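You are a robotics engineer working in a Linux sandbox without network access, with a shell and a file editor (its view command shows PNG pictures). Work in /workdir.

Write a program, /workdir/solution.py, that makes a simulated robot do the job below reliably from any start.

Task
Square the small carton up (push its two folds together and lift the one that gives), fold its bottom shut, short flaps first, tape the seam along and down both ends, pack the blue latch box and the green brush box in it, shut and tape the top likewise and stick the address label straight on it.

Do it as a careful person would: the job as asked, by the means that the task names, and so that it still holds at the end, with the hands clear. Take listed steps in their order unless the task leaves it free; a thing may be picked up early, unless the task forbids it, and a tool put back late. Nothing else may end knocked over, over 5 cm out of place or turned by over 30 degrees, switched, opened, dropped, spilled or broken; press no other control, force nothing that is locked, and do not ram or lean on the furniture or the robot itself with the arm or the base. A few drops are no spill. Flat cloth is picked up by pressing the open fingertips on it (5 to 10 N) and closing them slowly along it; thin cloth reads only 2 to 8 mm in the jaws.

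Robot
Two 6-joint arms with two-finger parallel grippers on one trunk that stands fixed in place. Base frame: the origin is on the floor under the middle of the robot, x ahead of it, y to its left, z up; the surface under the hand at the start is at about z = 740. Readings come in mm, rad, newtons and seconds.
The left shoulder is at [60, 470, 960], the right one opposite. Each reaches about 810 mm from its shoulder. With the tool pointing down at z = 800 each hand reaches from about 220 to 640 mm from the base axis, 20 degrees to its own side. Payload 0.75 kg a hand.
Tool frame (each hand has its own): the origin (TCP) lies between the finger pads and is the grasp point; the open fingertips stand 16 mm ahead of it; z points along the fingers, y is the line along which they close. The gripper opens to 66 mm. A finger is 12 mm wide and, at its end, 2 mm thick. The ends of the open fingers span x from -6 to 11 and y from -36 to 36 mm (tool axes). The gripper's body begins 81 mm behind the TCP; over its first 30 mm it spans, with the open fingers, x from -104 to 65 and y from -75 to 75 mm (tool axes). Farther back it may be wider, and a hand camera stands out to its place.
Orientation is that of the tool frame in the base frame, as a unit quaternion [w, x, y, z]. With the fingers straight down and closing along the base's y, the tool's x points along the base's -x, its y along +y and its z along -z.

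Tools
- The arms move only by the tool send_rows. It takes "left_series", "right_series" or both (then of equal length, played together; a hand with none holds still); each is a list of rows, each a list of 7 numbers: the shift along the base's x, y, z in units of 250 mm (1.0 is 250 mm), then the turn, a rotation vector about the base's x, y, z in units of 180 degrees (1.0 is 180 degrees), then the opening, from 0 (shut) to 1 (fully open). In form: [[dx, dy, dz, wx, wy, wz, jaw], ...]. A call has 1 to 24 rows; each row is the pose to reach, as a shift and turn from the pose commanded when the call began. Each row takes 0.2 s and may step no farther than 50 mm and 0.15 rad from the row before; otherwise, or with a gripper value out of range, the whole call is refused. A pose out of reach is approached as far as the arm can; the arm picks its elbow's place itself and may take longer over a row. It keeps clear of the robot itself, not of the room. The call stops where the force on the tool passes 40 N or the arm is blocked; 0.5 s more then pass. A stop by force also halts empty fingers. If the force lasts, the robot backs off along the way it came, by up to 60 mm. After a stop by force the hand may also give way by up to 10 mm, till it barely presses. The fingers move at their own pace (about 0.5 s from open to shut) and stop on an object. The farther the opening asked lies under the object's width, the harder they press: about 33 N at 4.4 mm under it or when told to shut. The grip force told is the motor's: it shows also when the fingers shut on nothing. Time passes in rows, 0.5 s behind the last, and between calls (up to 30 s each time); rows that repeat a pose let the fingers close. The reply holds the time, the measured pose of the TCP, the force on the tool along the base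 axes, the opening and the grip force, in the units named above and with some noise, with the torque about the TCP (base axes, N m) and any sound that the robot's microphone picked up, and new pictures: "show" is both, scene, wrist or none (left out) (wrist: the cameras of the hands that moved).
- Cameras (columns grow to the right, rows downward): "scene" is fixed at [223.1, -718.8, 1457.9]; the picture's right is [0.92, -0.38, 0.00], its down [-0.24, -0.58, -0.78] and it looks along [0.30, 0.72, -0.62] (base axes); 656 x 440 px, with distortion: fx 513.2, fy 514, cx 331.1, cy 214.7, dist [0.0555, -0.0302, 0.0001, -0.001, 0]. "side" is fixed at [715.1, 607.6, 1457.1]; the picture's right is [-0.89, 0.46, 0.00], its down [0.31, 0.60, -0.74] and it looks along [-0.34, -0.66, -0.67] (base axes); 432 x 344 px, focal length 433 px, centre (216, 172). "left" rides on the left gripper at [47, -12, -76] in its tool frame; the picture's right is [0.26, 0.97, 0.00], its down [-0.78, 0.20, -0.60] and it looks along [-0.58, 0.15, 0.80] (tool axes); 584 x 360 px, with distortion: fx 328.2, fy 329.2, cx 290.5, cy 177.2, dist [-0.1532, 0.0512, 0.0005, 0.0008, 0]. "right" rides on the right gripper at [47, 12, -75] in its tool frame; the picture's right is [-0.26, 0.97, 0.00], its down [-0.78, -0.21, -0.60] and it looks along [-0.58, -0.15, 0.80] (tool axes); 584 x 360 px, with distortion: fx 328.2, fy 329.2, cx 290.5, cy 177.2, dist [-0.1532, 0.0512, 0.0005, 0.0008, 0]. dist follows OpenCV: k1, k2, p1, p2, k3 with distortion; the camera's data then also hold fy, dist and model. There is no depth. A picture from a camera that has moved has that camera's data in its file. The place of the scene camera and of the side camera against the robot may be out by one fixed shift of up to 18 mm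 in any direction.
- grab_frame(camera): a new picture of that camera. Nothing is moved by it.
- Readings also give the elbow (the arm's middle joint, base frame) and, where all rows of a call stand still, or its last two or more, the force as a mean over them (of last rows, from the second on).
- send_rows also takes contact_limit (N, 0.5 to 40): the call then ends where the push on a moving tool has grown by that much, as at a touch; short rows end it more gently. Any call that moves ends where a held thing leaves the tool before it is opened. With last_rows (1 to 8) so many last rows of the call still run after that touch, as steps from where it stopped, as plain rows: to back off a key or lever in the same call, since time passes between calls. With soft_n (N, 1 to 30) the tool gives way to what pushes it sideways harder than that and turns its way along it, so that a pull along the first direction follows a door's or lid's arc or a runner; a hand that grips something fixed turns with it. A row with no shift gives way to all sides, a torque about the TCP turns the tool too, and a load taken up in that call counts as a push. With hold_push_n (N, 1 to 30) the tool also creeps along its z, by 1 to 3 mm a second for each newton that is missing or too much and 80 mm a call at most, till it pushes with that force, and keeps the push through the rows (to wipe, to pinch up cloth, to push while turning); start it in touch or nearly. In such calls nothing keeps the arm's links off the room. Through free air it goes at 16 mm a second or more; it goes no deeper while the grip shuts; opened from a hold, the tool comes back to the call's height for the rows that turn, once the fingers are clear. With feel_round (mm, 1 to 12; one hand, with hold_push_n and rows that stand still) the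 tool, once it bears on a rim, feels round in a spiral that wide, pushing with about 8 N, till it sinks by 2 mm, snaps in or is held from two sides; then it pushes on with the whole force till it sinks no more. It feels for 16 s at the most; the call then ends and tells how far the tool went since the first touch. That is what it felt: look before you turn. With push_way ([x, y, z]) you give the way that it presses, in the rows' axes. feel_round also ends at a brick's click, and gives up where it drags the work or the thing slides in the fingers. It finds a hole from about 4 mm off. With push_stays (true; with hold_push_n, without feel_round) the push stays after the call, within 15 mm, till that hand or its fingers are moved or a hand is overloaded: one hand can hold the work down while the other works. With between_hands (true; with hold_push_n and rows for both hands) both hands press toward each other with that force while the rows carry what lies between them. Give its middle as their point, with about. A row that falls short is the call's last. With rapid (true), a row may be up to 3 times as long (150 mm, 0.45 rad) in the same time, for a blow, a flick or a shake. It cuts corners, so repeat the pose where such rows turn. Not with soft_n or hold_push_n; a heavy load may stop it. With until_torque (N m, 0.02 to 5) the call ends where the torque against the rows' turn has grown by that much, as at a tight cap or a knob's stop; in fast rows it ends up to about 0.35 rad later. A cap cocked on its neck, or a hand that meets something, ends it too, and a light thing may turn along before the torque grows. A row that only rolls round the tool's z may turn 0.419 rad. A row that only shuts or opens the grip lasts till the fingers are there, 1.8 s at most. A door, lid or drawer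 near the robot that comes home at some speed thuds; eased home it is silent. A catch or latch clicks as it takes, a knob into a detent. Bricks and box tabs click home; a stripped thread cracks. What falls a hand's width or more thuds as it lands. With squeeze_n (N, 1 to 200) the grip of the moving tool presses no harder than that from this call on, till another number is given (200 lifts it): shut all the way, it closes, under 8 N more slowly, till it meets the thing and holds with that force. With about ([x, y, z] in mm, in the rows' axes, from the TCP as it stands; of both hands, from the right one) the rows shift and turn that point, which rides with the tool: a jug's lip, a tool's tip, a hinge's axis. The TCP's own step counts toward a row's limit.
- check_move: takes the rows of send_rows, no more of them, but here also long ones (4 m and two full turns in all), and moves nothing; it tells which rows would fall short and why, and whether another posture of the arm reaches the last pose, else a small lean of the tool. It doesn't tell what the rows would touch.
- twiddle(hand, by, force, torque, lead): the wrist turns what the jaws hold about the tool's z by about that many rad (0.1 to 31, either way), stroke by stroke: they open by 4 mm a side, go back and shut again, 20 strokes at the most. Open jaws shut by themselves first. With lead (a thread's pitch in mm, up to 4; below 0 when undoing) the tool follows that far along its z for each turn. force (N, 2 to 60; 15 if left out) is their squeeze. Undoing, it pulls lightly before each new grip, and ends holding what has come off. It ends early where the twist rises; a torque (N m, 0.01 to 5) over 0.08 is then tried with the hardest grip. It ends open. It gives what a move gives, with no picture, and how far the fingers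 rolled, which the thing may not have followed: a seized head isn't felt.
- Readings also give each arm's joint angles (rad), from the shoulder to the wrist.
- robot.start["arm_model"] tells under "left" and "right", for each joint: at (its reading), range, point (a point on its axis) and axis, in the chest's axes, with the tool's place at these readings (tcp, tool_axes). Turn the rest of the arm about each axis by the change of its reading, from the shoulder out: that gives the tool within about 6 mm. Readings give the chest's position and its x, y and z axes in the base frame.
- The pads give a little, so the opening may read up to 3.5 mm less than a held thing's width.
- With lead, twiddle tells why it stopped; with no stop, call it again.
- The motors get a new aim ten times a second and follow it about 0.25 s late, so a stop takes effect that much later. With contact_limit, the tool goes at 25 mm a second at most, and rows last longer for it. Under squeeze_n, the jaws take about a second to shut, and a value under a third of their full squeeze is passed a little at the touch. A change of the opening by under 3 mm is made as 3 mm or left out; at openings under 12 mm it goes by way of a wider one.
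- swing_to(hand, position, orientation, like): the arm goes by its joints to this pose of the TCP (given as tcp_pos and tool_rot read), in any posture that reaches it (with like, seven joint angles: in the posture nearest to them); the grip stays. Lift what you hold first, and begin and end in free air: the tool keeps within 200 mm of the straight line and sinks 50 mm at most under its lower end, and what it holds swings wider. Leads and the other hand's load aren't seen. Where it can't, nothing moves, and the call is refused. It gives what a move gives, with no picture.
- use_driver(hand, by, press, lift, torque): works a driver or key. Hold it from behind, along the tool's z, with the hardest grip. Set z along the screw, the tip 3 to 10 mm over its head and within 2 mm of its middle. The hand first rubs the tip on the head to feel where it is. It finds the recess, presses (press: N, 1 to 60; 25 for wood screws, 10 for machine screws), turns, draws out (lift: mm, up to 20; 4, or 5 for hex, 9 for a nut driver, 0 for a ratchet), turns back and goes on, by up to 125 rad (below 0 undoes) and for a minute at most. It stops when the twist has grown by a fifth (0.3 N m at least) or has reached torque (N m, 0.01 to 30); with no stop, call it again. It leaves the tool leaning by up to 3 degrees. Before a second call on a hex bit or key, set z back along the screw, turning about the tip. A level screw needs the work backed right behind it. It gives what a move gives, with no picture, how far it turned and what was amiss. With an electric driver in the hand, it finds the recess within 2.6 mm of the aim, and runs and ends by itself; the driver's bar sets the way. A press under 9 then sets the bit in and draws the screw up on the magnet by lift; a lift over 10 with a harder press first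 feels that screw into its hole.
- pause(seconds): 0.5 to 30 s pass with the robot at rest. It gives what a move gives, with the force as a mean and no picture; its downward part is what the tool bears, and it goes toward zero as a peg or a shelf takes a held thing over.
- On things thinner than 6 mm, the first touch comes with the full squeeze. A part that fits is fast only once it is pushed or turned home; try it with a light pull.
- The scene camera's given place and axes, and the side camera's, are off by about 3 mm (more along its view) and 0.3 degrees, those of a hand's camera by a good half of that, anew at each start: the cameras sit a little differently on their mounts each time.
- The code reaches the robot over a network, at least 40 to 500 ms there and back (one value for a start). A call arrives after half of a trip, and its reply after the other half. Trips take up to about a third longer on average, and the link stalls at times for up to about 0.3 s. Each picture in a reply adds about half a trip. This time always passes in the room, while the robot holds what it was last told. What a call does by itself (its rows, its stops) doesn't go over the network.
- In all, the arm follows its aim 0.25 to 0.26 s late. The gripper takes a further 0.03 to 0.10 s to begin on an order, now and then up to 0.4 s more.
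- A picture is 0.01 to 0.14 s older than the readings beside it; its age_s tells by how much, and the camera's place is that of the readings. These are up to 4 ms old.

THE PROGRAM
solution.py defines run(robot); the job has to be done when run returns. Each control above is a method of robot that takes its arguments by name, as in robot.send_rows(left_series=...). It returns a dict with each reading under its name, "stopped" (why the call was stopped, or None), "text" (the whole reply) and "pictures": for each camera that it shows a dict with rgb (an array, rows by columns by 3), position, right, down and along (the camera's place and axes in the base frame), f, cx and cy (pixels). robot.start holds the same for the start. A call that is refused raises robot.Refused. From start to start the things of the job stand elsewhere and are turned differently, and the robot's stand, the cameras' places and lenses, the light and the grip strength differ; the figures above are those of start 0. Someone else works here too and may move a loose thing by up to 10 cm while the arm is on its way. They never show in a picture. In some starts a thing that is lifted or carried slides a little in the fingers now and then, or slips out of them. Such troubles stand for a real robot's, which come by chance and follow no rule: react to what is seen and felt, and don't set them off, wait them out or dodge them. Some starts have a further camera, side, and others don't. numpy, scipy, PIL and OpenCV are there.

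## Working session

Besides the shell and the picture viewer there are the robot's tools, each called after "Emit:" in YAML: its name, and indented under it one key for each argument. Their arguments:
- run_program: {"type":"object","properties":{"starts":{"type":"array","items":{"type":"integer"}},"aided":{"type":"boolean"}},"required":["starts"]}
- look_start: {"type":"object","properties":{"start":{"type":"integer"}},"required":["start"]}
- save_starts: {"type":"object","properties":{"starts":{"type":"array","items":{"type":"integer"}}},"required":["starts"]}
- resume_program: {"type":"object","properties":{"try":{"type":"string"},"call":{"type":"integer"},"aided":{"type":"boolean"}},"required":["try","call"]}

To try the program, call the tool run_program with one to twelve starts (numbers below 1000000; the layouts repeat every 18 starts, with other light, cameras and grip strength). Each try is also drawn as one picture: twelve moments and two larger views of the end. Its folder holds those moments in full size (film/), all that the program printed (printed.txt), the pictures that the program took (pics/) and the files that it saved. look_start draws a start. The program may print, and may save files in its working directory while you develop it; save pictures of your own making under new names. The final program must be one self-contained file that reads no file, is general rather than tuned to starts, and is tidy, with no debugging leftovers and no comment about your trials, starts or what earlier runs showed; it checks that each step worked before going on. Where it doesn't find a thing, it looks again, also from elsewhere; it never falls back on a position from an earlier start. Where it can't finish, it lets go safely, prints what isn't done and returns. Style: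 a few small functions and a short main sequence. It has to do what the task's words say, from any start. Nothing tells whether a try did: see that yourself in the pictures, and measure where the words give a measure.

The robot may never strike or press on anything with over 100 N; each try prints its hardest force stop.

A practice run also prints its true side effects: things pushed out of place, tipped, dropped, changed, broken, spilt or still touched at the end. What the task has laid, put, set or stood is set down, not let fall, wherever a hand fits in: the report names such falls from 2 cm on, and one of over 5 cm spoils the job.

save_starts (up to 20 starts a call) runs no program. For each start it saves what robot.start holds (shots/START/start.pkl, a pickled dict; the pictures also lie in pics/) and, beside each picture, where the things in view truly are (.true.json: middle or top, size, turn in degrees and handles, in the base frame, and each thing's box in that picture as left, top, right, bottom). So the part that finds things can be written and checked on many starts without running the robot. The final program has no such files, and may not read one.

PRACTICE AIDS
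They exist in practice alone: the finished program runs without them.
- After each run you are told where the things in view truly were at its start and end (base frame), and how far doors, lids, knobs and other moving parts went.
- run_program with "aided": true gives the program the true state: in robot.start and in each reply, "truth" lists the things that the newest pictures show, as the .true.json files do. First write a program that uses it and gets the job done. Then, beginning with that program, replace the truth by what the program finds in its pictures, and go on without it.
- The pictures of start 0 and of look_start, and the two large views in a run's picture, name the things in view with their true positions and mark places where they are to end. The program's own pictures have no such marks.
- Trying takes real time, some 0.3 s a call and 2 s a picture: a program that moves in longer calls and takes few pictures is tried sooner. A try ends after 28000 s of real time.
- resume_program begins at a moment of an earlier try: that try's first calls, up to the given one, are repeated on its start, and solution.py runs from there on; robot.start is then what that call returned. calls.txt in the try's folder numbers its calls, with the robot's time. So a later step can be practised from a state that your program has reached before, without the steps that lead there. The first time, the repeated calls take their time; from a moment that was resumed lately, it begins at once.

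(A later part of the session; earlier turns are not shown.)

```bash
cd /workdir; cat src/d_plan.py
```

```text
# ---------------------------------------------------------------- the hands' poses at the work
# A standing carton points its length to the left hand's end; the left hand also has the side that lies across.

FOLD_FINGER, TOP_FINGER = vec(2.5, -33, TIP), vec(2.5, 33, TIP)
TOP = HINGE[0] + BOARD                                   # the shut flaps' face, from the carton's middle
GRIP = vec(-193, 31, -11), rot(Y, -52) @ frame(-Z, -Y)   # the hand on the hanging tape gun, in the gun's axes
GUN_MASS, GUN_WEIGHT = vec(-115, 48, 0), 4.5
GUN_HULL = np.array([(*(centre + radius * flat(a)[:2]), side) for side in (-29, 29) for a in range(0, 360, 45)
                     for centre, radius in (((-104, 59), 57), ((-5, 5), 22), ((-283, 33), 14))])
RISEN = 15                                               # from this angle on, the lying carton no longer counts as flat
SPLAY = 69                                               # how far the long flaps are bent outward
LEAN = 12                                                # of the hand that packs a box
SEATS = {BLUE: 35, GREEN: -35}                           # across the carton; the short flaps swing past the boxes' ends


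def stop_pose(carton, out=0., up=0.):
    """The left fingertips on the table, against the flat carton's left fold."""
    return tip(carton.at(-LONG / 2 - 2 - out, 0, up - BOARD), tilt(carton.heading, 40, -90))


def fold_pose(carton, angle, out=0., up=0., lean=15):
    """A right finger in the groove of the fold that rises."""
    c, s, _ = flat(angle)
    return tip(carton.at(LONG / 2 + WIDE * c + out, 0, WIDE * s + up), tilt(carton.heading + 180, lean, 90), FOLD_FINGER)


def bend_pose(carton, angle, along, up=0.):
    """The other finger on the wall that has become the top, with the first one lifted out of the groove."""
    return tip(carton.at(along, 0, WIDE * flat(angle)[1] + BOARD + up), tilt(carton.heading + 180, -3, 90), TOP_FINGER)


def pinch_pose(carton, out=0., pitch=0.):
    """The right hand on the upper bottom flap of the lying carton; pitched, it keeps its body off the plinth."""
    c, s, _ = flat(carton.angles[0])
    return carton.at(WIDE * c, 58 + out, WIDE * s + BOARD / 2 + pitch), rot(-carton.along, pitch) @ frame(-carton.across, -Z)


def hang_pose(carton, up=0.):
    """The same grip on the standing carton."""
    return carton.at(0, -(WIDE + BOARD) / 2, 58 + up), frame(-Z, carton.across)


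def carry_pose(carton, up=0.):
    return tip(carton.at(0, -(WIDE + BOARD) / 2, HINGE[0] + 30 + up), frame(-Z, -carton.across))


def splay_pose(carton, hand, bend, up=0.):
    """Pinching a long flap that is bent outward."""
    s = SIDE[hand]
    pose = tip(carton.at(35 * s, s * (WIDE + BOARD) / 2, HINGE[0] + 44 + up), leaning(s * carton.along, 22, carton.across))
    return swung(pose, carton.at(0, s * WIDE / 2, HINGE[0]), rot(s * carton.along, bend))


def hold_pose(carton, up=0., skew=0.):
    """The left hand on its short flap, whose wall may stand askew."""
    pose = tip(carton.at(LONG / 2 + 3, 0, HINGE[1] + 42 + up), leaning(carton.along, 5 + up / 5, -carton.along))
    return swung(pose, carton.at(LONG / 2), rot(Z, skew))


def crease_pose(carton, hand, inside, up, gap=SPAN):
    """Astride an end wall, the inner fingertip so far inside it and over the short flap's hinge."""
    out = SIDE[hand] * carton.along
    return tip(carton.at(SIDE[hand] * (LONG / 2 - inside), 0, HINGE[1] + up), leaning(out, 8, -out), vec(2.5, gap / 2, TIP))


def push_pose(carton, hand, bend, radius=55.):
    """Shut fingertips on the outside of a long flap."""
    s = SIDE[hand]
    point = carton.at(0, s * WIDE / 2, HINGE[0]) + rot(-s * carton.along, bend) @ (radius * Z + 5 * s * carton.across)
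    return tip(point, tilt(carton.heading + 45 + 90 * s, 45, 180))


def roof_pose(carton, up=0.):
    """The left hand astride the seam, holding both long flaps down."""
    return tip(carton.at(10, 0, TOP + up), tilt(carton.heading + 180, 40, 180))


def side_pose(carton, up=0., out=0.):
    """The left hand holding the carton down beside the seam."""
    return tip(carton.at(10, 60 + out, TOP + up), tilt(carton.heading + 120, 42))


def rest_pose(gun, up=0., ahead=0.):
    """The right hand on the handle of the lying tape gun."""
    return gun.at(ahead - 190, -31, up - 2), leaning(-gun.along, 10, gun.across)


def handle_pose(gun, side, rise=0., up=0.):
    """The right hand on the end of the gun's handle, closing either way round, with that end raised about the roller."""
    point = solids_of(gun)[-1, :4].mean(axis=0) + 25 * gun.along + 3 * Z - gun.centre
    return gun.centre + rot(gun.across, -rise) @ point + up * Z, leaning(-gun.along, 10 + 0.4 * rise, side * gun.across)


def dangle_pose(gun, side):
    """The same grip, with the gun hanging straight down."""
    return vec(*handle_pose(gun, side, 50)[0][:2], TABLE + 315), frame(-Z, side * gun.across)


def flex(torque, squeeze):
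    """How far the gun turns in the fingers under a torque about its axle."""
    return 0.16 * torque / max(squeeze, 15)


def prying(pitch, along, down, grip=GRIP):
    """The torque about the axle with which the gun, pushed along and down, pries the fingers apart."""
    axes = rz(-math.radians(pitch))
    return (np.cross(axes @ grip[0], (along, down, 0)) + np.cross(axes @ (GUN_MASS - grip[0]), GUN_WEIGHT * Y))[2]


def tape_pose(carton, along, up, pitch, lead=0., grip=GRIP):
    """The gun's roller in line with the seam and its handle at a pitch, with the hand turned on by a lead.
    As the gun comes down it is turned a little toward the side where the hand backs it."""
    axes = np.column_stack([-carton.along, Z, -carton.across]) @ rz(-math.radians(pitch))
    backing = rot(Y, 2.5 * max(0, flat(pitch)[0]))
    return carton.at(along, 0, TOP + up) + axes @ grip[0], axes @ backing @ rot(Z, lead) @ grip[1]


def wall_margins(b, carton, pitch):
    """Of the hand and the gun at the foot of the right-hand wall."""
    p, R = tape_pose(carton, -150, -58, pitch)
    yield b.room('right', (p, R), 22, LOOSE + (GUN.name,))
    yield b.clearance(p + (GUN_HULL - GRIP[0]) @ GRIP[1] @ R.T, LOOSE + (GUN.name,))


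def end_of(carton, hand, skew):
    """The carton turned about the middle of the wall at a hand's end, as far as that wall stands askew."""
    end = SIDE[hand] * LONG / 2
    return Thing(carton.at(end) - end * flat(carton.heading + skew), carton.heading + skew)


def clamp_pose(carton, hand, level, roll, lean, out=0., yaw=0.):
    """Open jaws astride one of two opposite upright edges, rolled about the diagonal between them."""
    s, bisector = SIDE[hand], unit(carton.along + carton.across)
    corner = carton.at(LONG / 2 + BOARD, WIDE / 2 + BOARD) - carton.centre
    middle = vec(*carton.centre[:2], level)
    pose = tip(middle + s * (corner + (out - 33) * bisector), leaning(s * bisector, 90 - lean, s * np.cross(Z, bisector)))
    return swung(pose, middle, rot(Z, yaw) @ rot(corner, -roll))


def box_pose(box, lean=LEAN, up=0., cant=0.):
    """The left hand on a box, its body leaned along the box; cant tips both across, about the box's lower edge."""
    pose = tip(box.at(0, 0, 18 - box.half[2]), leaning(box.along, lean, box.across))
    return moved(swung(pose, box.at(0, np.sign(cant) * box.half[1], -box.half[2]), rot(box.along, cant)), up * Z)


def hover_pose(box, lean):
    """Drawn back from a box so that the camera has all of it in view."""
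    p, R = box_pose(box, lean)
    return p + R @ (10, 0, -75), R


def seat(carton, kind):
    """A box in its place in the carton, and the cant that keeps the hand off the wall."""
    box = Thing(carton.at(2, SEATS[kind], kind.level + 7 - carton.centre[2]), carton.heading, made(kind, (0, 0, 0)).half, kind)
    return box, -12 * np.sign(SEATS[kind])


def label_pose(point, heading, pitch):
    """Pinching the label's end, with a finger above it and one below."""
    return tip(point, leaning(-flat(heading), 90 - pitch, Z))


def peel_pose(label, pitch, along, up):
    return label_pose(label.at(along + 17 - label.half[0], 0, up), label.heading, pitch)


def lay_pose(carton, hand, along, up):
    s = SIDE[hand]
    return label_pose(carton.at(s * along, 35 * s, TOP + up), carton.heading + 90 + 90 * s, 22)


def dab_pose(carton, hand, along, up=0.):
    """The other hand's fingertips on the label that a hand lays."""
    s = SIDE[hand]
    return tip(carton.at(s * along, 35 * s, TOP + up), tilt(carton.heading + (-60 if s > 0 else 150), 30))


# ---------------------------------------------------------------- where to work

def best(options, margins, enough):
    """The first option with margins of at least enough, or else the one whose least margin is largest."""
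    choice, top = None, -np.inf
    for option in options:
        least = enough
        for margin in margins(option):
            least = min(least, margin)
            if least <= top:
                break
        else:
            choice, top = option, least
            if top >= enough:
                break
    return choice, top


def around(thing, offsets):
    """A thing at places round its own, the nearest first."""
    return (thing.to(thing.place + d) for d in sorted(offsets, key=lambda d: np.linalg.norm(d * (1, 1, 2))))


def bent(carton, *angles):
    return made(carton.kind, carton.place, angles)


def squaring_poses(carton):
    squared = Thing(carton.centre, carton.heading, angles=[90])
    yield from (('left', stop_pose(carton, out, up), 0) for out, up in ((-15, 0), (15, 0), (20, 90)))
    yield from (('right', fold_pose(carton, angle, 12), SPAN) for angle in (2, 45, 90))
    yield 'right', bend_pose(carton, 135, -40), SPAN
    yield from (('right', pinch_pose(squared, *p), SPAN) for p in ((0, 0), (100, 12)))


def splaying_poses(carton):
    return ((hand, splay_pose(carton, hand, *p), 0) for hand in HANDS for p in ((0, 52), (SPLAY, 0)))


def closing_poses(carton):
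    for hand in HANDS:
        yield from ((hand, crease_pose(carton, hand, *p), SPAN) for p in ((-22, 95), (46, 0), (36, -38)))
        yield from ((hand, push_pose(carton, hand, *p), 0) for p in ((-68, 95), (0, 55), (100, 50)))
    yield from (('left', pose, SPAN) for pose in (roof_pose(carton), roof_pose(carton, 85), side_pose(carton), hold_pose(carton, 60)))
    yield from (('right', tape_pose(carton, *p), 22) for p in ((-150, -55, 120), (-95, 16, 98), (135, 5, 31), (160, -50, 58)))


def turning_poses(carton):
    for hand in HANDS:
        yield from ((hand, clamp_pose(carton, hand, *p), SPAN)
                    for p in ((844, 0, 30, 45), (955, 0, 10), (955, 90, 0), (955, 180, -10), (816, 180, -35, 50, -10)))


def packing_poses(carton):
    for kind in SEATS:
        box, cant = seat(carton, kind)
        yield from (('left', box_pose(box, LEAN, up, cant), SPAN) for up in (0, 185))
    yield from splaying_poses(carton)


def labelling_poses(carton, hand):
    yield from ((hand, lay_pose(carton, hand, *p), 10) for p in ((25, 65), (39, 7), (150, 60)))
    yield from ((OTHER[hand], dab_pose(carton, hand, along), 0) for along in (-40, 48))


def working_poses(carton, hand):
    return itertools.chain(closing_poses(carton), closing_poses(upright(carton)), turning_poses(carton),
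                           splaying_poses(carton), labelling_poses(upright(carton), hand))


def upright(carton):
    return Thing((*carton.centre[:2], ON_BOTTOM), carton.heading, carton.half, UPRIGHT, carton.angles)


def footprint(carton):
    """Points round where a standing carton is worked on and turned."""
    return np.array([vec(*carton.centre[:2], z) + 140 * flat(a) for a in range(0, 360, 10) for z in (760, 810)])


def swept(carton):
    """Points of a lying carton, flat and bent over."""
    places = grid(range(-215, 261, 25), range(-127, 128, 23))
    return np.array([carton.at(a, c, max(0, -0.85 * (a + LONG / 2))) for a, c in places])


LOOSE = (CARTON, BLUE.name, GREEN.name)


def plan_work(b):
    """Where the carton is best shut and taped, and where packed."""
    def margins(carton, poses, inset):
        yield carton.centre[0] - b.front - inset
        yield b.clearance(footprint(carton), LOOSE)
        yield from (b.room(hand, pose, gap, LOOSE + (GUN.name,)) for hand, pose, gap in poses)
        yield from wall_margins(b, upright(carton), 120)

    hand, _ = plan_label(b, b.found[LABEL.name])
    offsets = grid(range(-90, 91, 10), range(-120, 121, 10), range(-14, 15, 7))
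    work, _ = best(around(made(INVERTED, (370, -65, 137), [90]), offsets), lambda c: margins(c, working_poses(c, hand), 80), 10)
    packing, _ = best(around(upright(work), offsets[offsets[:, 2] == 0]), lambda c: margins(c, packing_poses(c), 70), 20)
    return work, packing


def squaring_margins(b, carton):
    yield carton.at(75)[0] - b.front - 60
    yield from (b.room(hand, pose, gap, LOOSE) for hand, pose, gap in squaring_poses(carton))
    yield b.clearance(swept(carton), LOOSE) - 5


def plan_squaring(b, carton):
    """The nearest place at which both hands can square the carton up, and the least margin there."""
    offsets = grid(range(-240, 141, 12), range(-120, 241, 12), range(-35, 36, 7))
    return best(around(carton, offsets), lambda place: squaring_margins(b, place), 16)


def plan_sliding(b, carton, goal):
    """The flat carton's way to a goal: clear of the things, and long enough, for it turns only while it slides."""
    def margins(via):
        way = np.array([carton.place, via.place, goal.place])
        yield np.linalg.norm(np.diff(way[:, :2], axis=0), axis=1).sum() + 10 - 5 * abs(goal.heading - carton.heading)
        for there in map(carton.to, np.vstack(np.linspace(way[:2], way[1:], 5)[1:])):
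            yield min(there.at(75)[0] - b.front - 50, b.clearance(there.centre + outline @ there.axes, [CARTON]))

    outline, middle = carton.local(bounds(carton).points(16)), carton.to((carton.place + goal.place) / 2)
    return carton, best(around(middle, grid(range(-60, 61, 12), range(-60, 61, 12), [0])), margins, 10)[0], goal


def plan_grip(b, box):
    """The box headed to the end toward which the hand leans, and how far it leans."""
    def margins(grip):
        return (b.room('left', pose, SPAN, [box.kind.name]) for pose in (box_pose(*grip), box_pose(*grip, 60), hover_pose(*grip)))

    return best([(box.to(box.place + (0, 0, flip)), lean) for lean in (LEAN, 0, -12, 24, -24, 36, -36, 45) for flip in (0, 180)], margins, 8)[0]


def traffic_of(b):
    """Points, low over the table, that the hands and the carton have yet to pass."""
    poses, points = [*working_poses(b.work, 'left'), *packing_poses(b.packing)], [footprint(b.work), footprint(b.packing)]
    carton = b.found[CARTON]
    if carton.kind is LYING:
        squaring, _ = plan_squaring(b, carton)
        poses += squaring_poses(squaring)
        points += [swept(squaring), bounds(carton).points(12)]
    points = np.vstack(points + [hull(pose, gap) for _, pose, gap in poses])
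    return points[points[:, 2] < 830]


def parking_margins(b, spot, lean, traffic):
    """What is there now counts for more than what may pass later."""
    corners, own = spot.points(5), [CARTON, spot.kind.name]
    yield min(corners[:, 0].min() - b.front, b.edge - corners[:, 1].max()) + 12
    yield 4 * (min(b.clearance(corners + up * Z, own) for up in (0, 35, 70)) - 8)
    yield 8 + spot.distance(traffic) / 2
    opened = bounds(bent(b.packing, 90, -45, 0, -45, 0))
    for pose in (box_pose(spot, *p) for p in ((LEAN, 0), (LEAN, 120), (lean, 0))):
        yield min(4 * (b.room('left', pose, SPAN, own) - 8), opened.distance(hull(pose, SPAN)))


def plan_parking(b, box, lean):
    """The nearest place for a box that is out of the way and from which it can be packed."""
    spots = grid(range(b.front + 25, 640, 15), range(-40, b.edge - 20, 15), range(0, 360, 30)) - box.place
    spots[:, 2] = nearest(spots[:, 2], 0, 360)
    traffic = traffic_of(b)
    return best(around(box, spots), lambda spot: parking_margins(b, spot, lean, traffic), 20)[0]


def plan_label(b, label):
    """The hand that takes the label, and its pitch."""
    options = [(hand, pitch) for hand in HANDS for pitch in (55, 62, 48)]
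    return best(options, lambda o: (b.room(o[0], peel_pose(label, o[1], *p), 46, [LABEL.name, 'feeder']) for p in ((0, 0), (20, 130))), 8)[0]
```

```bash
cd /workdir; cat src/a_motion.py
```

```text
"""Squares a flat carton up, shuts and tapes its bottom, packs it, shuts and tapes its top and labels it."""
import collections
import contextlib
import copy
import itertools
import math

import cv2
import numpy as np
from scipy.ndimage import map_coordinates
from scipy.optimize import least_squares
from scipy.spatial.transform import Rotation

# Lengths are in mm, forces in N; headings, leans and bends are in degrees, joint angles in rad.
X, Y, Z = np.eye(3)
TABLE = 740.
HANDS = ('left', 'right')
SIDE, OTHER = {'left': 1, 'right': -1}, {'left': 'right', 'right': 'left'}
SHOULDER = {'left': np.array([60., 470., 960.]), 'right': np.array([60., -470., 960.])}
UPPER, CRANK, FORE, HAND, TIP, SPAN = 300., 60., 300., 199.7, 16., 66.
REACH = 603.                             # any farther, and the elbow may snap through
LOW = np.array([-3.05, -1.81, 0.04, -3.05, -1.83, -3.05])
HIGH = np.array([3.05, 1.22, 3.10, 3.05, 2.19, 3.05])
LAG = np.radians([0.16, 0.47, 0.36, 0.13, 0.17, 0.2])         # friction: how far an unloaded joint trails its command
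GIVE = np.radians([0.3, 0.26, 0.17, 0.7, 0.5, 3.3]) / 1000    # softness of the joints, per N mm


class Failed(Exception):
    """A step did not work."""


class Lost(Failed):
    """A thing has slipped out of a hand."""


def check(holds, trouble):
    if not holds:
        raise Failed(trouble)


# ---------------------------------------------------------------- geometry

def vec(*v):
    return np.array(v, float)


def unit(v):
    return np.asarray(v, float) / np.linalg.norm(v)


def flat(heading):
    return vec(math.cos(math.radians(heading)), math.sin(math.radians(heading)), 0)


def bearing(v):
    return math.degrees(math.atan2(v[1], v[0]))


def nearest(heading, wanted, period=180):
    """The equivalent of a heading that lies nearest to the wanted one."""
    return (heading - wanted + period / 2) % period - period / 2 + wanted


def turn(w):
    return cv2.Rodrigues(np.asarray(w, float))[0]


def rot(axis, degrees):
    return turn(unit(axis) * math.radians(degrees))


def rotvec(R):
    return Rotation.from_matrix(R).as_rotvec()


def ry(a):
    return np.array([[math.cos(a), 0, math.sin(a)], [0, 1, 0], [-math.sin(a), 0, math.cos(a)]])


def rz(a):
    return np.array([[math.cos(a), -math.sin(a), 0], [math.sin(a), math.cos(a), 0], [0, 0, 1]])


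def frame(z, y):
    """Axes with z along z and y as near to y as can be."""
    z = unit(z)
    y = unit(y - z * np.dot(y, z))
    return np.column_stack([np.cross(y, z), y, z])


def tilt(heading, lean, roll=0):
    """The tool pointing down, its fingers leaned toward a heading, rolled about itself."""
    return rz(math.radians(heading)) @ ry(math.radians(180 - lean)) @ rz(math.radians(roll))


def tip(point, R, local=TIP * Z):
    """The tool pose that puts the fingertips, or another point of the tool, at a point."""
    return point - R @ local, R


def moved(pose, by):
    return pose[0] + by, pose[1]


def swung(pose, point, R):
    return point + R @ (pose[0] - point), R @ pose[1]


def leaning(toward, lean, y):
    """The tool pointing down with its body leaned toward a direction, closing along y."""
    c, s, _ = flat(lean)
    return frame(-c * Z - s * toward, y)


def blend(a, b, t):
    return a[0] + t * (b[0] - a[0]), turn(t * rotvec(b[1] @ a[1].T)) @ a[1]


def steps(a, b, mm, rad):
    longest = max(np.linalg.norm(b[0] - a[0]) / mm, np.linalg.norm(rotvec(b[1] @ a[1].T)) / rad)
    return max(1, math.ceil(longest - 1e-6))


def grid(*ranges):
    return np.array(list(itertools.product(*ranges)), float)


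class Thing:
    """An upright block: its middle, the heading of its length, and half its length, width and height."""

    def __init__(self, centre, heading, half=(0, 0, 0), kind=None, angles=()):
        self.centre, self.heading, self.half, self.kind, self.angles = vec(*centre), heading, vec(*half), kind, vec(*angles)
        self.along, self.across = flat(heading), flat(heading - 90)
        self.axes = np.array([self.along, self.across, Z])
        self.place = vec(*centre[:2], heading)

    def to(self, place):
        """The same thing at another x, y and heading."""
        return Thing((*place[:2], self.centre[2]), place[2], self.half, self.kind, self.angles)

    def at(self, along, across=0., up=0.):
        return self.centre + vec(along, across, up) @ self.axes

    def local(self, points):
        return (points - self.centre) @ self.axes.T

    def block(self, centre, half):
        return Thing(self.at(*centre), self.heading, half)

    def points(self, n=2):
        return self.centre + grid(*(np.linspace(-h, h, k) for h, k in zip(self.half, (n, n, 2)))) @ self.axes

    def distance(self, points):
        out = np.abs(self.local(points)) - self.half
        return (np.linalg.norm(np.maximum(out, 0), axis=-1) + np.minimum(out.max(axis=-1), 0)).min()


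PLINTH = Thing((-130, 0, 730), 0, (300, 700, 100))
BODY = np.vstack([grid((-25, 25), range(-75, 76, 25), (-81, -111)), grid((-104, -78, -52), (-25, 25), (-81, -125)),
                  grid((40, 65), (-32, 0, 32), (-66, -105)), grid((-32, 32), (-32, 32), (-150, -190, -230))])


def hull(pose, gap):
    """Points on the outside of a hand."""
    fingers = [(x, side * (gap / 2 + 2 + 26 * t), TIP - 97 * t)
               for t in (0, .2, .4, .7) for x in (-6 - 19 * t, 11 + 19 * t) for side in (1, -1)]
    return pose[0] + np.vstack([fingers, BODY]) @ pose[1].T


# ---------------------------------------------------------------- the arms

def forward(hand, q):
    s = -SIDE[hand]
    waist = rz(s * q[0])
    fore = waist @ ry(q[1] + q[2])
    R = fore @ rz(s * q[3]) @ ry(q[4]) @ rz(s * q[5])
    return SHOULDER[hand] + waist @ ry(q[1]) @ vec(CRANK, 0, UPPER) + FORE * fore[:, 2] + HAND * R[:, 2], R


def inverse(hand, pose, near=None, reach=REACH):
    """Joint angles for a pose, nearest to near or else in the usual posture; the wrist stays within a reach of the shoulder."""
    (p, R), s = pose, -SIDE[hand]
    w = p - HAND * R[:, 2] - SHOULDER[hand]
    upper, crank = math.hypot(UPPER, CRANK), math.atan2(CRANK, UPPER)
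    d = np.clip(np.linalg.norm(w), 100, reach)
    bend = math.acos((d * d - upper ** 2 - FORE ** 2) / (2 * upper * FORE))
    lift = math.atan2(math.hypot(w[0], w[1]), w[2]) - math.atan2(FORE * math.sin(bend), upper + FORE * math.cos(bend))
    q = [s * math.atan2(w[1], w[0]), lift - crank, bend + crank]
    M = (rz(s * q[0]) @ ry(q[1] + q[2])).T @ R
    options = [vec(*q, s * math.atan2(k * M[1, 2], k * M[0, 2]), k * math.acos(np.clip(M[2, 2], -1, 1)),
                   s * math.atan2(k * M[2, 1], -k * M[2, 0])) for k in (1, -1)]
    if near is None:
        return options[0]
    return min((o + 2 * math.pi * np.round((near - o) / (2 * math.pi)) for o in options), key=lambda o: np.abs(o - near).sum())


def ease(hand, pose):
    """How far, in about mm, a pose lies from the end of the arm's reach, its joints' limits and a straight wrist."""
    q = inverse(hand, pose)
    reach = np.linalg.norm(pose[0] - HAND * pose[1][:, 2] - SHOULDER[hand])
    return min(REACH - reach, reach - 185, 150 * (q - LOW).min(), 150 * (HIGH - q).min(), 150 * (q[4] - 0.25))


def droop(hand, q):
    """How far the arm's weight turns its joints from where they are told to be."""
    p, R = forward(hand, q)
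    return np.radians([0, 0.0027 * math.hypot(*(p - 100 * R[:, 2] - SHOULDER[hand])[:2]), 0.22, 0, 0, 0])


def give(hand, q, force, local):
    """How far the joints must be told past their angles for a point of the tool to exert a force."""
    if not force.any():
        return np.zeros(6)
    places = [p + R @ local for p, R in (forward(hand, q + d) for d in np.vstack([np.zeros(6), 1e-5 * np.eye(6)]))]
    return GIVE * ((np.array(places[1:]) - places[0]) @ force) / 1e-5


def paced(stops, pace):
    """Joint angles from the first stop through the others, in steps no longer than the pace."""
    return np.vstack([np.linspace(a, b, max(2, math.ceil(np.abs(b - a).max() / pace) + 1))[1:] for a, b in zip(stops, stops[1:])])


def axes_of(picture):
    return np.column_stack([picture[k] for k in ('right', 'down', 'along')])


class Arm:
    """One arm: what it reads (q), how far that is off (offset), where it is to be (aim) and what it was told."""

    def __init__(self, hand, start):
        self.hand, self.offset, self.jaw, self.casts = hand, np.zeros(6), 1., []
        self.drop()
        self.read(start)
        self.settle()
        (p, R), picture = self.reading, start['pictures'][hand]
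        self.told = self.told[0], frame(-Z, R[:, 1])
        self.lens, self.askew = (R.T @ (picture['position'] - p), R.T @ axes_of(picture)), np.zeros(6)

    def read(self, reply):
        w, x, y, z = reply[self.hand + '_tool_rot']
        self.reading = vec(*reply[self.hand + '_tcp_pos']), Rotation.from_quat([x, y, z, w]).as_matrix()
        self.q = inverse(self.hand, self.reading, np.delete(reply[self.hand + '_joint angles'], 2), REACH + 2)
        self.gap, self.squeeze = reply[self.hand + '_finger_gap'], reply[self.hand + '_gripper_force']
        self.torque = 1000 * vec(*reply[self.hand + '_wrist_torque'])

    def drop(self):
        """The hand is empty: it pushes with its fingertips and has no load to bear or to keep clear of things."""
        self.holds, self.origin, self.load = None, None, np.zeros((0, 3))
        self.point, self.weight, self.mass = TIP * Z, 0., np.zeros(3)

    def settle(self):
        """After a stop, the robot counts from where the arm is."""
        self.told = forward(self.hand, self.q - droop(self.hand, self.q))
        self.aim, self.sag, self.push = self.q + self.offset, np.zeros(6), np.zeros(3)

    @property
    def pose(self):
        return forward(self.hand, self.q + self.offset)

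    @property
    def goal(self):
        return forward(self.hand, self.aim)

    @property
    def miss(self):
        return self.pose[0] - self.goal[0]

    def where(self, local=TIP * Z):
        p, R = self.pose
        return p + R @ local

    def commands(self, joints, push):
        """Poses to command for a run of true joint angles, leading each joint by its friction and its load."""
        poses, play, last = [], np.zeros(6), self.aim
        for q, force in zip(joints, np.linspace(self.push, push, len(joints) + 1)[1:]):
            play, last = np.clip(play + (q - last) / math.radians(0.15), -1, 1), q
            rest = q - self.offset + self.sag - droop(self.hand, q)
            rest += give(self.hand, q, force, self.point) + give(self.hand, q, self.weight * Z, self.mass)
            poses.append(forward(self.hand, rest + (LAG + 0.55 * droop(self.hand, q)) * play))
        self.push = push
        return poses + 2 * poses[-1:] + [forward(self.hand, rest)]


class Body:
    """Both arms, moved by true poses among the things on the table."""

    def __init__(self, robot):
        self.robot, self.heard = robot, ''
        self.arm = {h: Arm(h, robot.start) for h in HANDS}
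        self.left, self.right = self.arm['left'], self.arm['right']
        self.things, self.found, self.fallen = {'plinth': PLINTH}, {}, {}

    def take(self, reply):
        self.heard += reply['text'].partition('heard')[2].partition('\n')[0]
        for arm in self.arm.values():
            arm.read(reply)
        return reply['stopped']

    def wait(self, seconds):
        self.take(self.robot.pause(seconds=seconds))

    def grip(self, hand, jaw, **squeeze):
        self.arm[hand].jaw = jaw
        if self.take(self.robot.send_rows(**{hand + '_series': [[0] * 6 + [jaw]] * 4}, **squeeze)):
            self.arm[hand].settle()
        return self.arm[hand].gap

    def take_up(self, hand, name):
        """A thing passes from among the obstacles into a hand."""
        arm = self.arm[hand]
        arm.holds, arm.origin = name, arm.goal
        arm.load = (self.things.pop(name).points(3) - arm.origin[0]) @ arm.origin[1]

    def lose(self, arm):
        """Notes where a thing that has slipped out belongs, and where to look for it."""
        name, thing = arm.holds, self.found[arm.holds]
        self.fallen.setdefault(name, thing)
        self.found[name] = thing.to((*arm.where(arm.point)[:2], thing.heading))
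        arm.drop()
        raise Lost(f'the {name} has slipped out of the {arm.hand} hand')

    def release(self, hand, jaw):
        self.arm[hand].drop()
        self.grip(hand, jaw)

    def send(self, joints, jaws, push):
        """Runs the arms through lists of joint angles, one a row. False if the robot stopped them."""
        arms = [self.arm[h] for h in joints]
        poses = {a: [a.told] + a.commands(joints[a.hand], push[a.hand]) for a in arms}
        rows = {a: [] for a in arms}
        for i in range(1, len(poses[arms[0]])):
            n = max(steps(p[i - 1], p[i], 48, 0.145) for p in poses.values())
            for a in arms:
                rows[a] += [blend(poses[a][i - 1], poses[a][i], k / n) for k in range(1, n + 1)]
        count = len(rows[arms[0]])
        opening = {a: np.interp(range(count), [-1, count - 4], [a.jaw, jaws[a.hand]]) for a in arms}
        for chunk in np.array_split(np.arange(count), math.ceil(count / 24)):
            series = {a.hand + '_series': [[*(rows[a][i][0] - a.told[0]) / 250, *rotvec(rows[a][i][1] @ a.told[1].T) / math.pi,
                                            opening[a][i]] for i in chunk] for a in arms}
            stopped = self.take(self.robot.send_rows(**{k: np.array(v).tolist() for k, v in series.items()}))
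            for a in arms:
                a.told, a.jaw = rows[a][chunk[-1]], float(opening[a][chunk[-1]])
                if stopped:
                    a.settle()
            for a in arms:
                if a.holds and f'({a.hand} hand): the held thing left' in (stopped or ''):
                    self.lose(a)
            if stopped:
                return False
        for a in arms:
            a.aim = joints[a.hand][-1]
        return True

    def play(self, joints, jaws=None, push=None):
        """As send, but no joint goes too fast, and after a stop the arms go on more slowly."""
        jaws = {h: self.arm[h].jaw for h in joints} | (jaws or {})
        push = {h: self.arm[h].push for h in joints} | (push or {})
        path = np.hstack([np.array(q) for q in joints.values()])
        for pace in (0.12, 0.04, 0.02):
            here = np.hstack([self.arm[h].aim for h in joints])
            path = paced([here, *path], pace)
            if self.send(dict(zip(joints, np.hsplit(path, len(joints)))), jaws, push):
                return
            here = np.hstack([self.arm[h].aim for h in joints])
            path = path[np.abs(path - here).sum(axis=1).argmin():]
        raise Failed('an arm is blocked')

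    def move(self, ways, speed=30, jaws=None, push=None):
        """Takes each hand straight from pose to pose of its list, both in step; speed is in mm a row."""
        ways = {h: [self.arm[h].goal] + (w if isinstance(w, list) else [w]) for h, w in ways.items()}
        joints = {h: [self.arm[h].aim] for h in ways}
        for i in range(1, min(map(len, ways.values()))):
            n = max(steps(w[i - 1], w[i], speed, min(0.12, speed / 120)) for w in ways.values())
            for h, w in ways.items():
                for k in range(1, n + 1):
                    joints[h].append(np.clip(inverse(h, blend(w[i - 1], w[i], k / n), joints[h][-1]), LOW, HIGH))
        self.play({h: q[1:] for h, q in joints.items()}, jaws, push)

    def shift(self, by, speed=20, jaws=None, push=None):
        self.move({h: moved(self.arm[h].goal, d) for h, d in by.items()}, speed, jaws, push)

    def clearance(self, points, ignore=()):
        return min(thing.distance(points) for name, thing in self.things.items() if name not in ignore)

    def room(self, hand, pose, gap=SPAN, ignore=()):
        """The least margin, in mm, of a hand at a pose: to its arm's limits, to the table and to the things."""
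        points = hull(pose, gap)
        return min(ease(hand, pose), points[16:, 2].min() - TABLE + 10, self.clearance(points, ignore))

    def route(self, hand, pose):
        """Joint angles from where the arm is to a pose, going over the things as low as is safe."""
        def points(q):
            p, R = forward(hand, q)
            return np.vstack([hull((p, R), SPAN), p + self.arm[hand].load @ R.T])

        def lifted(q, level):
            return inverse(hand, moved(forward(hand, q), max(0, level - points(q)[:, 2].min()) * Z), q, REACH - 15)

        def margin(path):
            return min(min(self.clearance(p), p[:, 2].min() - TABLE) for p in map(points, path))

        ends, paths = [self.arm[hand].aim, np.clip(inverse(hand, pose), LOW, HIGH)], []
        for level in (0, 850, 900, 950, 1000, 1040, 1080):
            stops = [ends[0], lifted(ends[0], level), lifted(ends[1], level), ends[1]]
            paths.append(paced(stops[:1] + stops, 0.06 if len(self.arm[hand].load) else 0.11))
            if margin(paths[-1]) > min(25, margin(ends) - 2):
                return paths[-1]
        return max(paths, key=margin)

    def travel(self, goals, jaws=None):
        """Takes hands through free air to poses, by their joints."""
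        for hand in goals:
            self.arm[hand].sag *= 0.5
        for _ in range(3):
            paths = {h: self.route(h, pose) for h, pose in goals.items()}
            times = np.linspace(0, 1, max(map(len, paths.values())))[1:]
            joints = {h: np.column_stack([np.interp(times, np.linspace(0, 1, len(p)), q) for q in p.T]) for h, p in paths.items()}
            self.play(joints, jaws, {h: np.zeros(3) for h in goals})
            astray = [self.arm[h] for h in goals if np.abs(self.arm[h].q + self.arm[h].offset - self.arm[h].aim).max() > 0.12]
            if not astray:
                return
            for arm in astray:
                arm.settle()
        raise Failed('an arm does not get where it is sent')

    def trim(self, *hands):
        """In free air: brings the hands onto their goals; what a second attempt leaves is learned as sag."""
        for gain in (0, 0.6, 0.6):
            off = [self.arm[h] for h in hands if np.linalg.norm(self.arm[h].miss) > 2]
            if not off:
                return
            aims = {arm.hand: arm.aim[None] for arm in off}
            for arm in off:
                arm.sag = np.clip(arm.sag + gain * (arm.aim - arm.q - arm.offset), -0.03, 0.03)
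                arm.aim = arm.q + arm.offset
            self.play(aims)

    def home(self, *hands):
        self.travel({h: tip(vec(310, 370 * SIDE[h], 1000), tilt(-25 * SIDE[h], 10)) for h in hands}, {h: 1 for h in hands})
```

```bash
cd /workdir; cat src/c_look.py src/f_run.py; cat dev/mk.py; cat dev/x_gun.py
```

```text
# ---------------------------------------------------------------- finding things

def look_poses(b, hand, target, distance, leans, sides):
    """Free poses from which a hand's camera has the target above and between the fingers."""
    lens, axes = b.arm[hand].lens
    sight = frame(axes @ vec(0, -0.15, 1), axes[:, 1])
    for lean, side, roll in grid(leans, sides, range(0, 360, 30)):
        ray = tilt(bearing(target - SHOULDER[hand]) + side, lean, roll)
        pose = tip(target - distance * ray[:, 2], ray @ sight.T, lens)
        if b.room(hand, pose) > 25 and inverse(hand, pose)[2] < 2.45:
            yield pose


def snap(b, hand):
    return View(b.arm[hand], b.robot.grab_frame(camera=hand)['pictures'][hand])


def side_toward(hand, target, way):
    """How far from the line from its shoulder a hand must look at a target to look along a way."""
    return nearest(bearing(way) - bearing(target - SHOULDER[hand]), 0, 360)


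def look(b, hands, target, distance, lean=0, side=0, slack=30):
    """Pictures of a place; a hand that cannot look as steeply as asked looks more aslant."""
    goals = {}
    for hand, more in itertools.product(hands, (0, 15, 30, 45)):
        if hand not in goals:
            poses = list(look_poses(b, hand, target, distance + more, [lean + more], [side, side - slack, side + slack]))
            if poses:
                goals[hand] = min(poses, key=lambda p: np.abs(inverse(hand, p) - b.arm[hand].aim) @ (3, 3, 3, 1, 1, 0.7))
    if goals:
        b.travel(goals, {h: 1 for h in goals})
    return [snap(b, h) for h in goals]


def note(b, thing):
    """Enters a thing as found, and among the obstacles."""
    b.found[thing.kind.name] = thing
    if thing.kind is LEAFLET:
        b.things.update({f'leaflet {i}': thing.block((0, -11 * i, 22 + 44 * i), (210, 97 - 11 * i, 22)) for i in range(6)})
    elif thing.kind is LABEL:
        b.things.update(label=bounds(thing), feeder=thing.block((26, 0, -38), (60, 61, 38)))
    else:
        b.things[thing.kind.name] = bounds(thing)
    return thing


def apart(b, views, kind):
    """The pictures without the known things whose colours are like those of a kind."""
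    views = [copy.copy(view) for view in views]
    for view, name in itertools.product(views, kind.like):
        clear = cv2.dilate(view.draw(solids_of(b.found[name])), np.ones((15, 15))) == 0
        view.shows = {colour: mask & clear for colour, mask in view.shows.items()}
    return views


def match(views, guess):
    """The thing as the pictures show it near a guess, and whether they bear it out."""
    kind, n = guess.kind, len(guess.angles)
    x = fit(views, kind.colours, lambda x: placed(kind.shape(*x[3:]), *x[:3]),
            np.r_[guess.place, guess.angles], vec(15, 15, 8, 8, 15, 15, 15, 15)[:3 + n])
    thing = made(kind, x[:3], x[3:])
    inside, outline = agreement(views, kind.colours, solids_of(thing))
    filled = inside > 0.85 if kind.name == CARTON else inside > 0.65 and spill(views, kind.colours, solids_of(thing)) < 0.25
    return thing, filled and outline > kind.outline


def clearest(views, finds):
    return max(finds, key=lambda find: (find[1], agreement(views, find[0].kind.colours, solids_of(find[0]))[1]))


def search(views, kind, xs, ys, headings):
    """As match, for a thing that may be anywhere within ranges of x, y and heading."""
    places = (hunt(views, kind.colours, kind.shape(), np.arange(*xs, 12), np.arange(*ys, 12), some)
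              for some in np.array_split(np.arange(*headings, 9), 3))
    return clearest(views, [match(views, made(kind, place)) for place in places])


def recognise(views, guess):
    """As match, but a thing that is not as it was thought to be is sought round that place, in all its states."""
    kind, (thing, seen) = guess.kind, match(views, guess)
    if seen and np.abs(thing.place - guess.place).max() > 10:
        thing, seen = match(views, thing)
    if seen:
        return thing, seen
    near, turns = np.arange(-150, 151, 10), np.arange(-1, 1, 1 / 12) * (45 if kind.name == CARTON else 180 if kind.name == GUN.name else 90)
    ranges = list(map(np.add, guess.place, (near, near, turns)))
    return clearest(views, [match(views, made(kind, hunt(views, kind.colours, kind.shape(*angles), *ranges), angles))
                            for angles in kind.states or [guess.angles]])


def locate(b, hands, guess):
    """Looks for a thing near a guess, from elsewhere too if need be."""
    target = vec(*bounds(note(b, guess)).centre[:2], guess.centre[2])
    for farther, lean, side in ((0, 0, 0), (80, 15, 40), (140, 15, -40)):
        views = look(b, hands, target, guess.kind.distance + farther, lean + 30 * (len(hands) - 1), side)
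        thing, seen = recognise(apart(b, views, guess.kind), guess) if views else (guess, False)
        if seen:
            return note(b, thing)
    raise Failed(f'the {guess.kind.name} is not to be seen as it should be')


def approach(b, hand, thing, hover, jaw=1):
    """Brings a hand to its pose over a thing and makes sure that the thing still lies there; if not, it follows."""
    for within in (6, 9, 12, 15):
        b.travel({hand: hover(thing)}, {hand: jaw})
        b.trim(hand)
        views = apart(b, [snap(b, hand)], thing.kind)
        shown, seen = match(views, thing)
        if seen and np.abs(shown.place - thing.place).max() < within:
            return note(b, shown)
        if not seen and agreement(views, thing.kind.colours, solids_of(thing))[0] > 0.9:
            return thing
        shown, seen = recognise(views, thing)
        b.shift({hand: 60 * Z})
        thing = locate(b, [hand], shown if seen else thing)
    raise Failed(f'the {thing.kind.name} does not stay where it is seen')


def find_gun(b):
    """Finds the fallen gun, however it lies, round where it was last."""
    middle, views = np.clip(b.found[GUN.name].centre, (430, -520, TABLE), (560, -50, TABLE)), []
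    for spot in ((-80, -170, 0), (110, -120, 0), (-20, 130, 0)):
        views += look(b, ['right'], middle + spot, 470, 10 * b.tries)
    for reach in (360, 220):
        shown, (x, y, _) = apart(b, views, GUN), middle
        gun, _ = clearest(shown, [search(shown, kind, (x - reach, x + reach), (y - reach, y + reach), (-180, 180))
                                  for kind in (GUN, OVERTURNED, ON_ROLL, ON_ROLLER)])
        middle = bounds(note(b, gun)).centre
        views += look(b, ['right'], middle, 330, 15, 90 - reach / 3)
    return locate(b, ['right'], gun)


def calibration_views(b, hand, carton):
    """Pictures of the flat carton from postures as unlike as can be."""
    spots = ((75, 0, 400), (75 - 150 * SIDE[hand], 90, 260), (75 - 150 * SIDE[hand], -90, 280))
    poses = [p for a, c, far in spots for p in look_poses(b, hand, carton.at(a, c), far, (0, 20, 35), (-60, 0, 60))]
    if len(poses) < 20:
        poses += look_poses(b, hand, carton.at(*spots[1][:2]), 420, (40, 50), (-60, 0, 60))
    check(poses, 'the carton lies too far off')
    joints = np.array([inverse(hand, p) for p in poses]) * (2, 2, 2, 1, 1.5, 0.7)
    picks, views = [np.linalg.norm(joints - joints.mean(axis=0), axis=1).argmin()], []
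    while len(picks) < 7:
        picks.append(np.linalg.norm(joints[:, None] - joints[picks], axis=2).min(axis=1).argmax())
    while picks:
        picks.sort(key=lambda i: -np.abs(inverse(hand, poses[i]) - b.arm[hand].aim).max())
        b.travel({hand: poses[picks.pop()]})
        views.append(snap(b, hand))
    b.home(hand)
    return views


def calibrate(b, views, guess):
    """Finds the flat carton together with how far each joint's reading and each camera's mount are off."""
    solids, arms = lying(2), list(b.arm.values())

    def shape(x):
        for arm, (offset, askew) in zip(arms, x[3:].reshape(2, 2, 6)):
            arm.aim, arm.offset, arm.askew = arm.aim + offset - arm.offset, offset, askew
        for view in views:
            view.aim()
        return placed(solids, *x[:3])

    errors = np.r_[np.radians([1, 0.6, 0.6, 2.5, 2.5, 2.5]), [1.2] * 3, np.radians([0.17] * 3)]
    x = fit(views, LYING.colours, shape, np.r_[guess, np.zeros(24)], np.r_[40, 40, 10, errors, errors], (50, 30, 15, 8, 5))
    shown = [agreement([view], LYING.colours, shape(x)) for view in views]
    good = [view.arm.hand for view, (inside, outline) in zip(views, shown) if inside > 0.95 and outline > 250]
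    check(min(map(good.count, HANDS)) >= 5 and len(good) >= 0.85 * sum(outline > 250 for _, outline in shown),
          'the flat carton is not to be seen clearly')
    return made(LYING, x, [2])


def sweep(b):
    """Pictures of the whole table, each time from a little elsewhere."""
    views, lean = [], 10 * (b.tries % 3)
    for hand, spots in (('right', ((480, -560), (420, -220))), ('left', ((450, 200), (300, 230), (380, -20)))):
        for spot in spots:
            views += look(b, [hand], vec(*spot, TABLE), 450, lean)
        b.home(hand)
    return views


def survey(b):
    """Calibrates the arms on the flat carton and finds everything on the table."""
    b.things.update(near=Thing((450, 0, 778), 0, (250, 900, 38)), far=Thing((900, 0, 870), 0, (270, 900, 140)))
    b.home(*HANDS)
    views = sweep(b)
    place = hunt(views, LYING.colours, lying(2), np.arange(220, 640, 15), np.arange(-380, 130, 15), np.arange(-139, -40, 7))
    for hand in HANDS:
        views += calibration_views(b, hand, made(LYING, place, [2]))
    note(b, calibrate(b, views, place))
    b.front, b.edge = table_edges(views)
    note(b, search(views, LEAFLET, (640, 960), (-520, 100), (-114, -65))[0])
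    for kind, *ranges in ((LABEL, (350, 740), (-180, 400), (-60, 61)), (GUN, (420, 880), (-880, -340), (-40, 61)),
                          (BLUE, (200, 720), (-250, 480), (0, 180)), (GREEN, (200, 720), (-250, 480), (0, 180))):
        thing, seen = search(apart(b, views, kind), kind, *ranges)
        note(b, thing if seen else locate(b, ['right' if kind is GUN else 'left'], thing))
    del b.things['near'], b.things['far']
def attempt(b, name, step):
    """Does a step; after a failure the hands let go, and it is tried anew."""
    for b.tries in range(4):
        try:
            step(b)
            return True
        except (Failed, b.robot.Refused) as trouble:
            print(f'Trying to {name}: {trouble}.')
        for _ in range(3):
            with contextlib.suppress(Failed, b.robot.Refused):
                let_go(b)
                break
    return False


def run(robot):
    b = Body(robot)
    for done, (name, step) in enumerate(JOB):
        if not attempt(b, name, step):
            print('Not done:', '; '.join(name for name, _ in JOB[done:]))
            return
    b.home(*HANDS)
    print('The carton is packed, taped and labelled.')
# usage: mk.py LAST TRIES [run:start:mark ...]      builds the practice program;   mk.py final   builds the real one
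import sys, glob, base64, pickle, os, py_compile, zlib
parts = sorted(glob.glob('/workdir/src/[a-e]_*.py'))
if sys.argv[1] == 'final': out = '\n\n'.join(open(f).read() for f in parts + ['/workdir/src/f_run.py'])
else:
    out = '\n\n'.join(open(f).read() for f in parts + ['/workdir/dev/tools.py'] + ([os.environ['X']] if os.environ.get('X') else [])); sts = []
    for a in sys.argv[3:]:
        r, s, m = a.split(':'); d = '/workdir/runs/%03d_start%s' % (int(r), s); sts.append(pickle.load(open(d + '/mark_%s.pkl' % m, 'rb'))); print('resume', d.split('/')[-1], 'call', sts[-1]['n'])
    out += 'LAST, TRIES = %s, %s\nRESUME = %r\n' % (sys.argv[1], sys.argv[2], base64.b64encode(zlib.compress(pickle.dumps(sts))).decode() if sts else None)
open('/workdir/solution.py', 'w').write(out); py_compile.compile('/workdir/solution.py', doraise=True)
_hold_gun = hold_gun
def hold_gun(b, grip):
    _hold_gun(b, grip)
    if grip is not GRIP and not DRY: log('   GAUGE tcp', grip[0], 'rot', -np.degrees(rotvec(grip[1] @ GRIP[1].T)))
```

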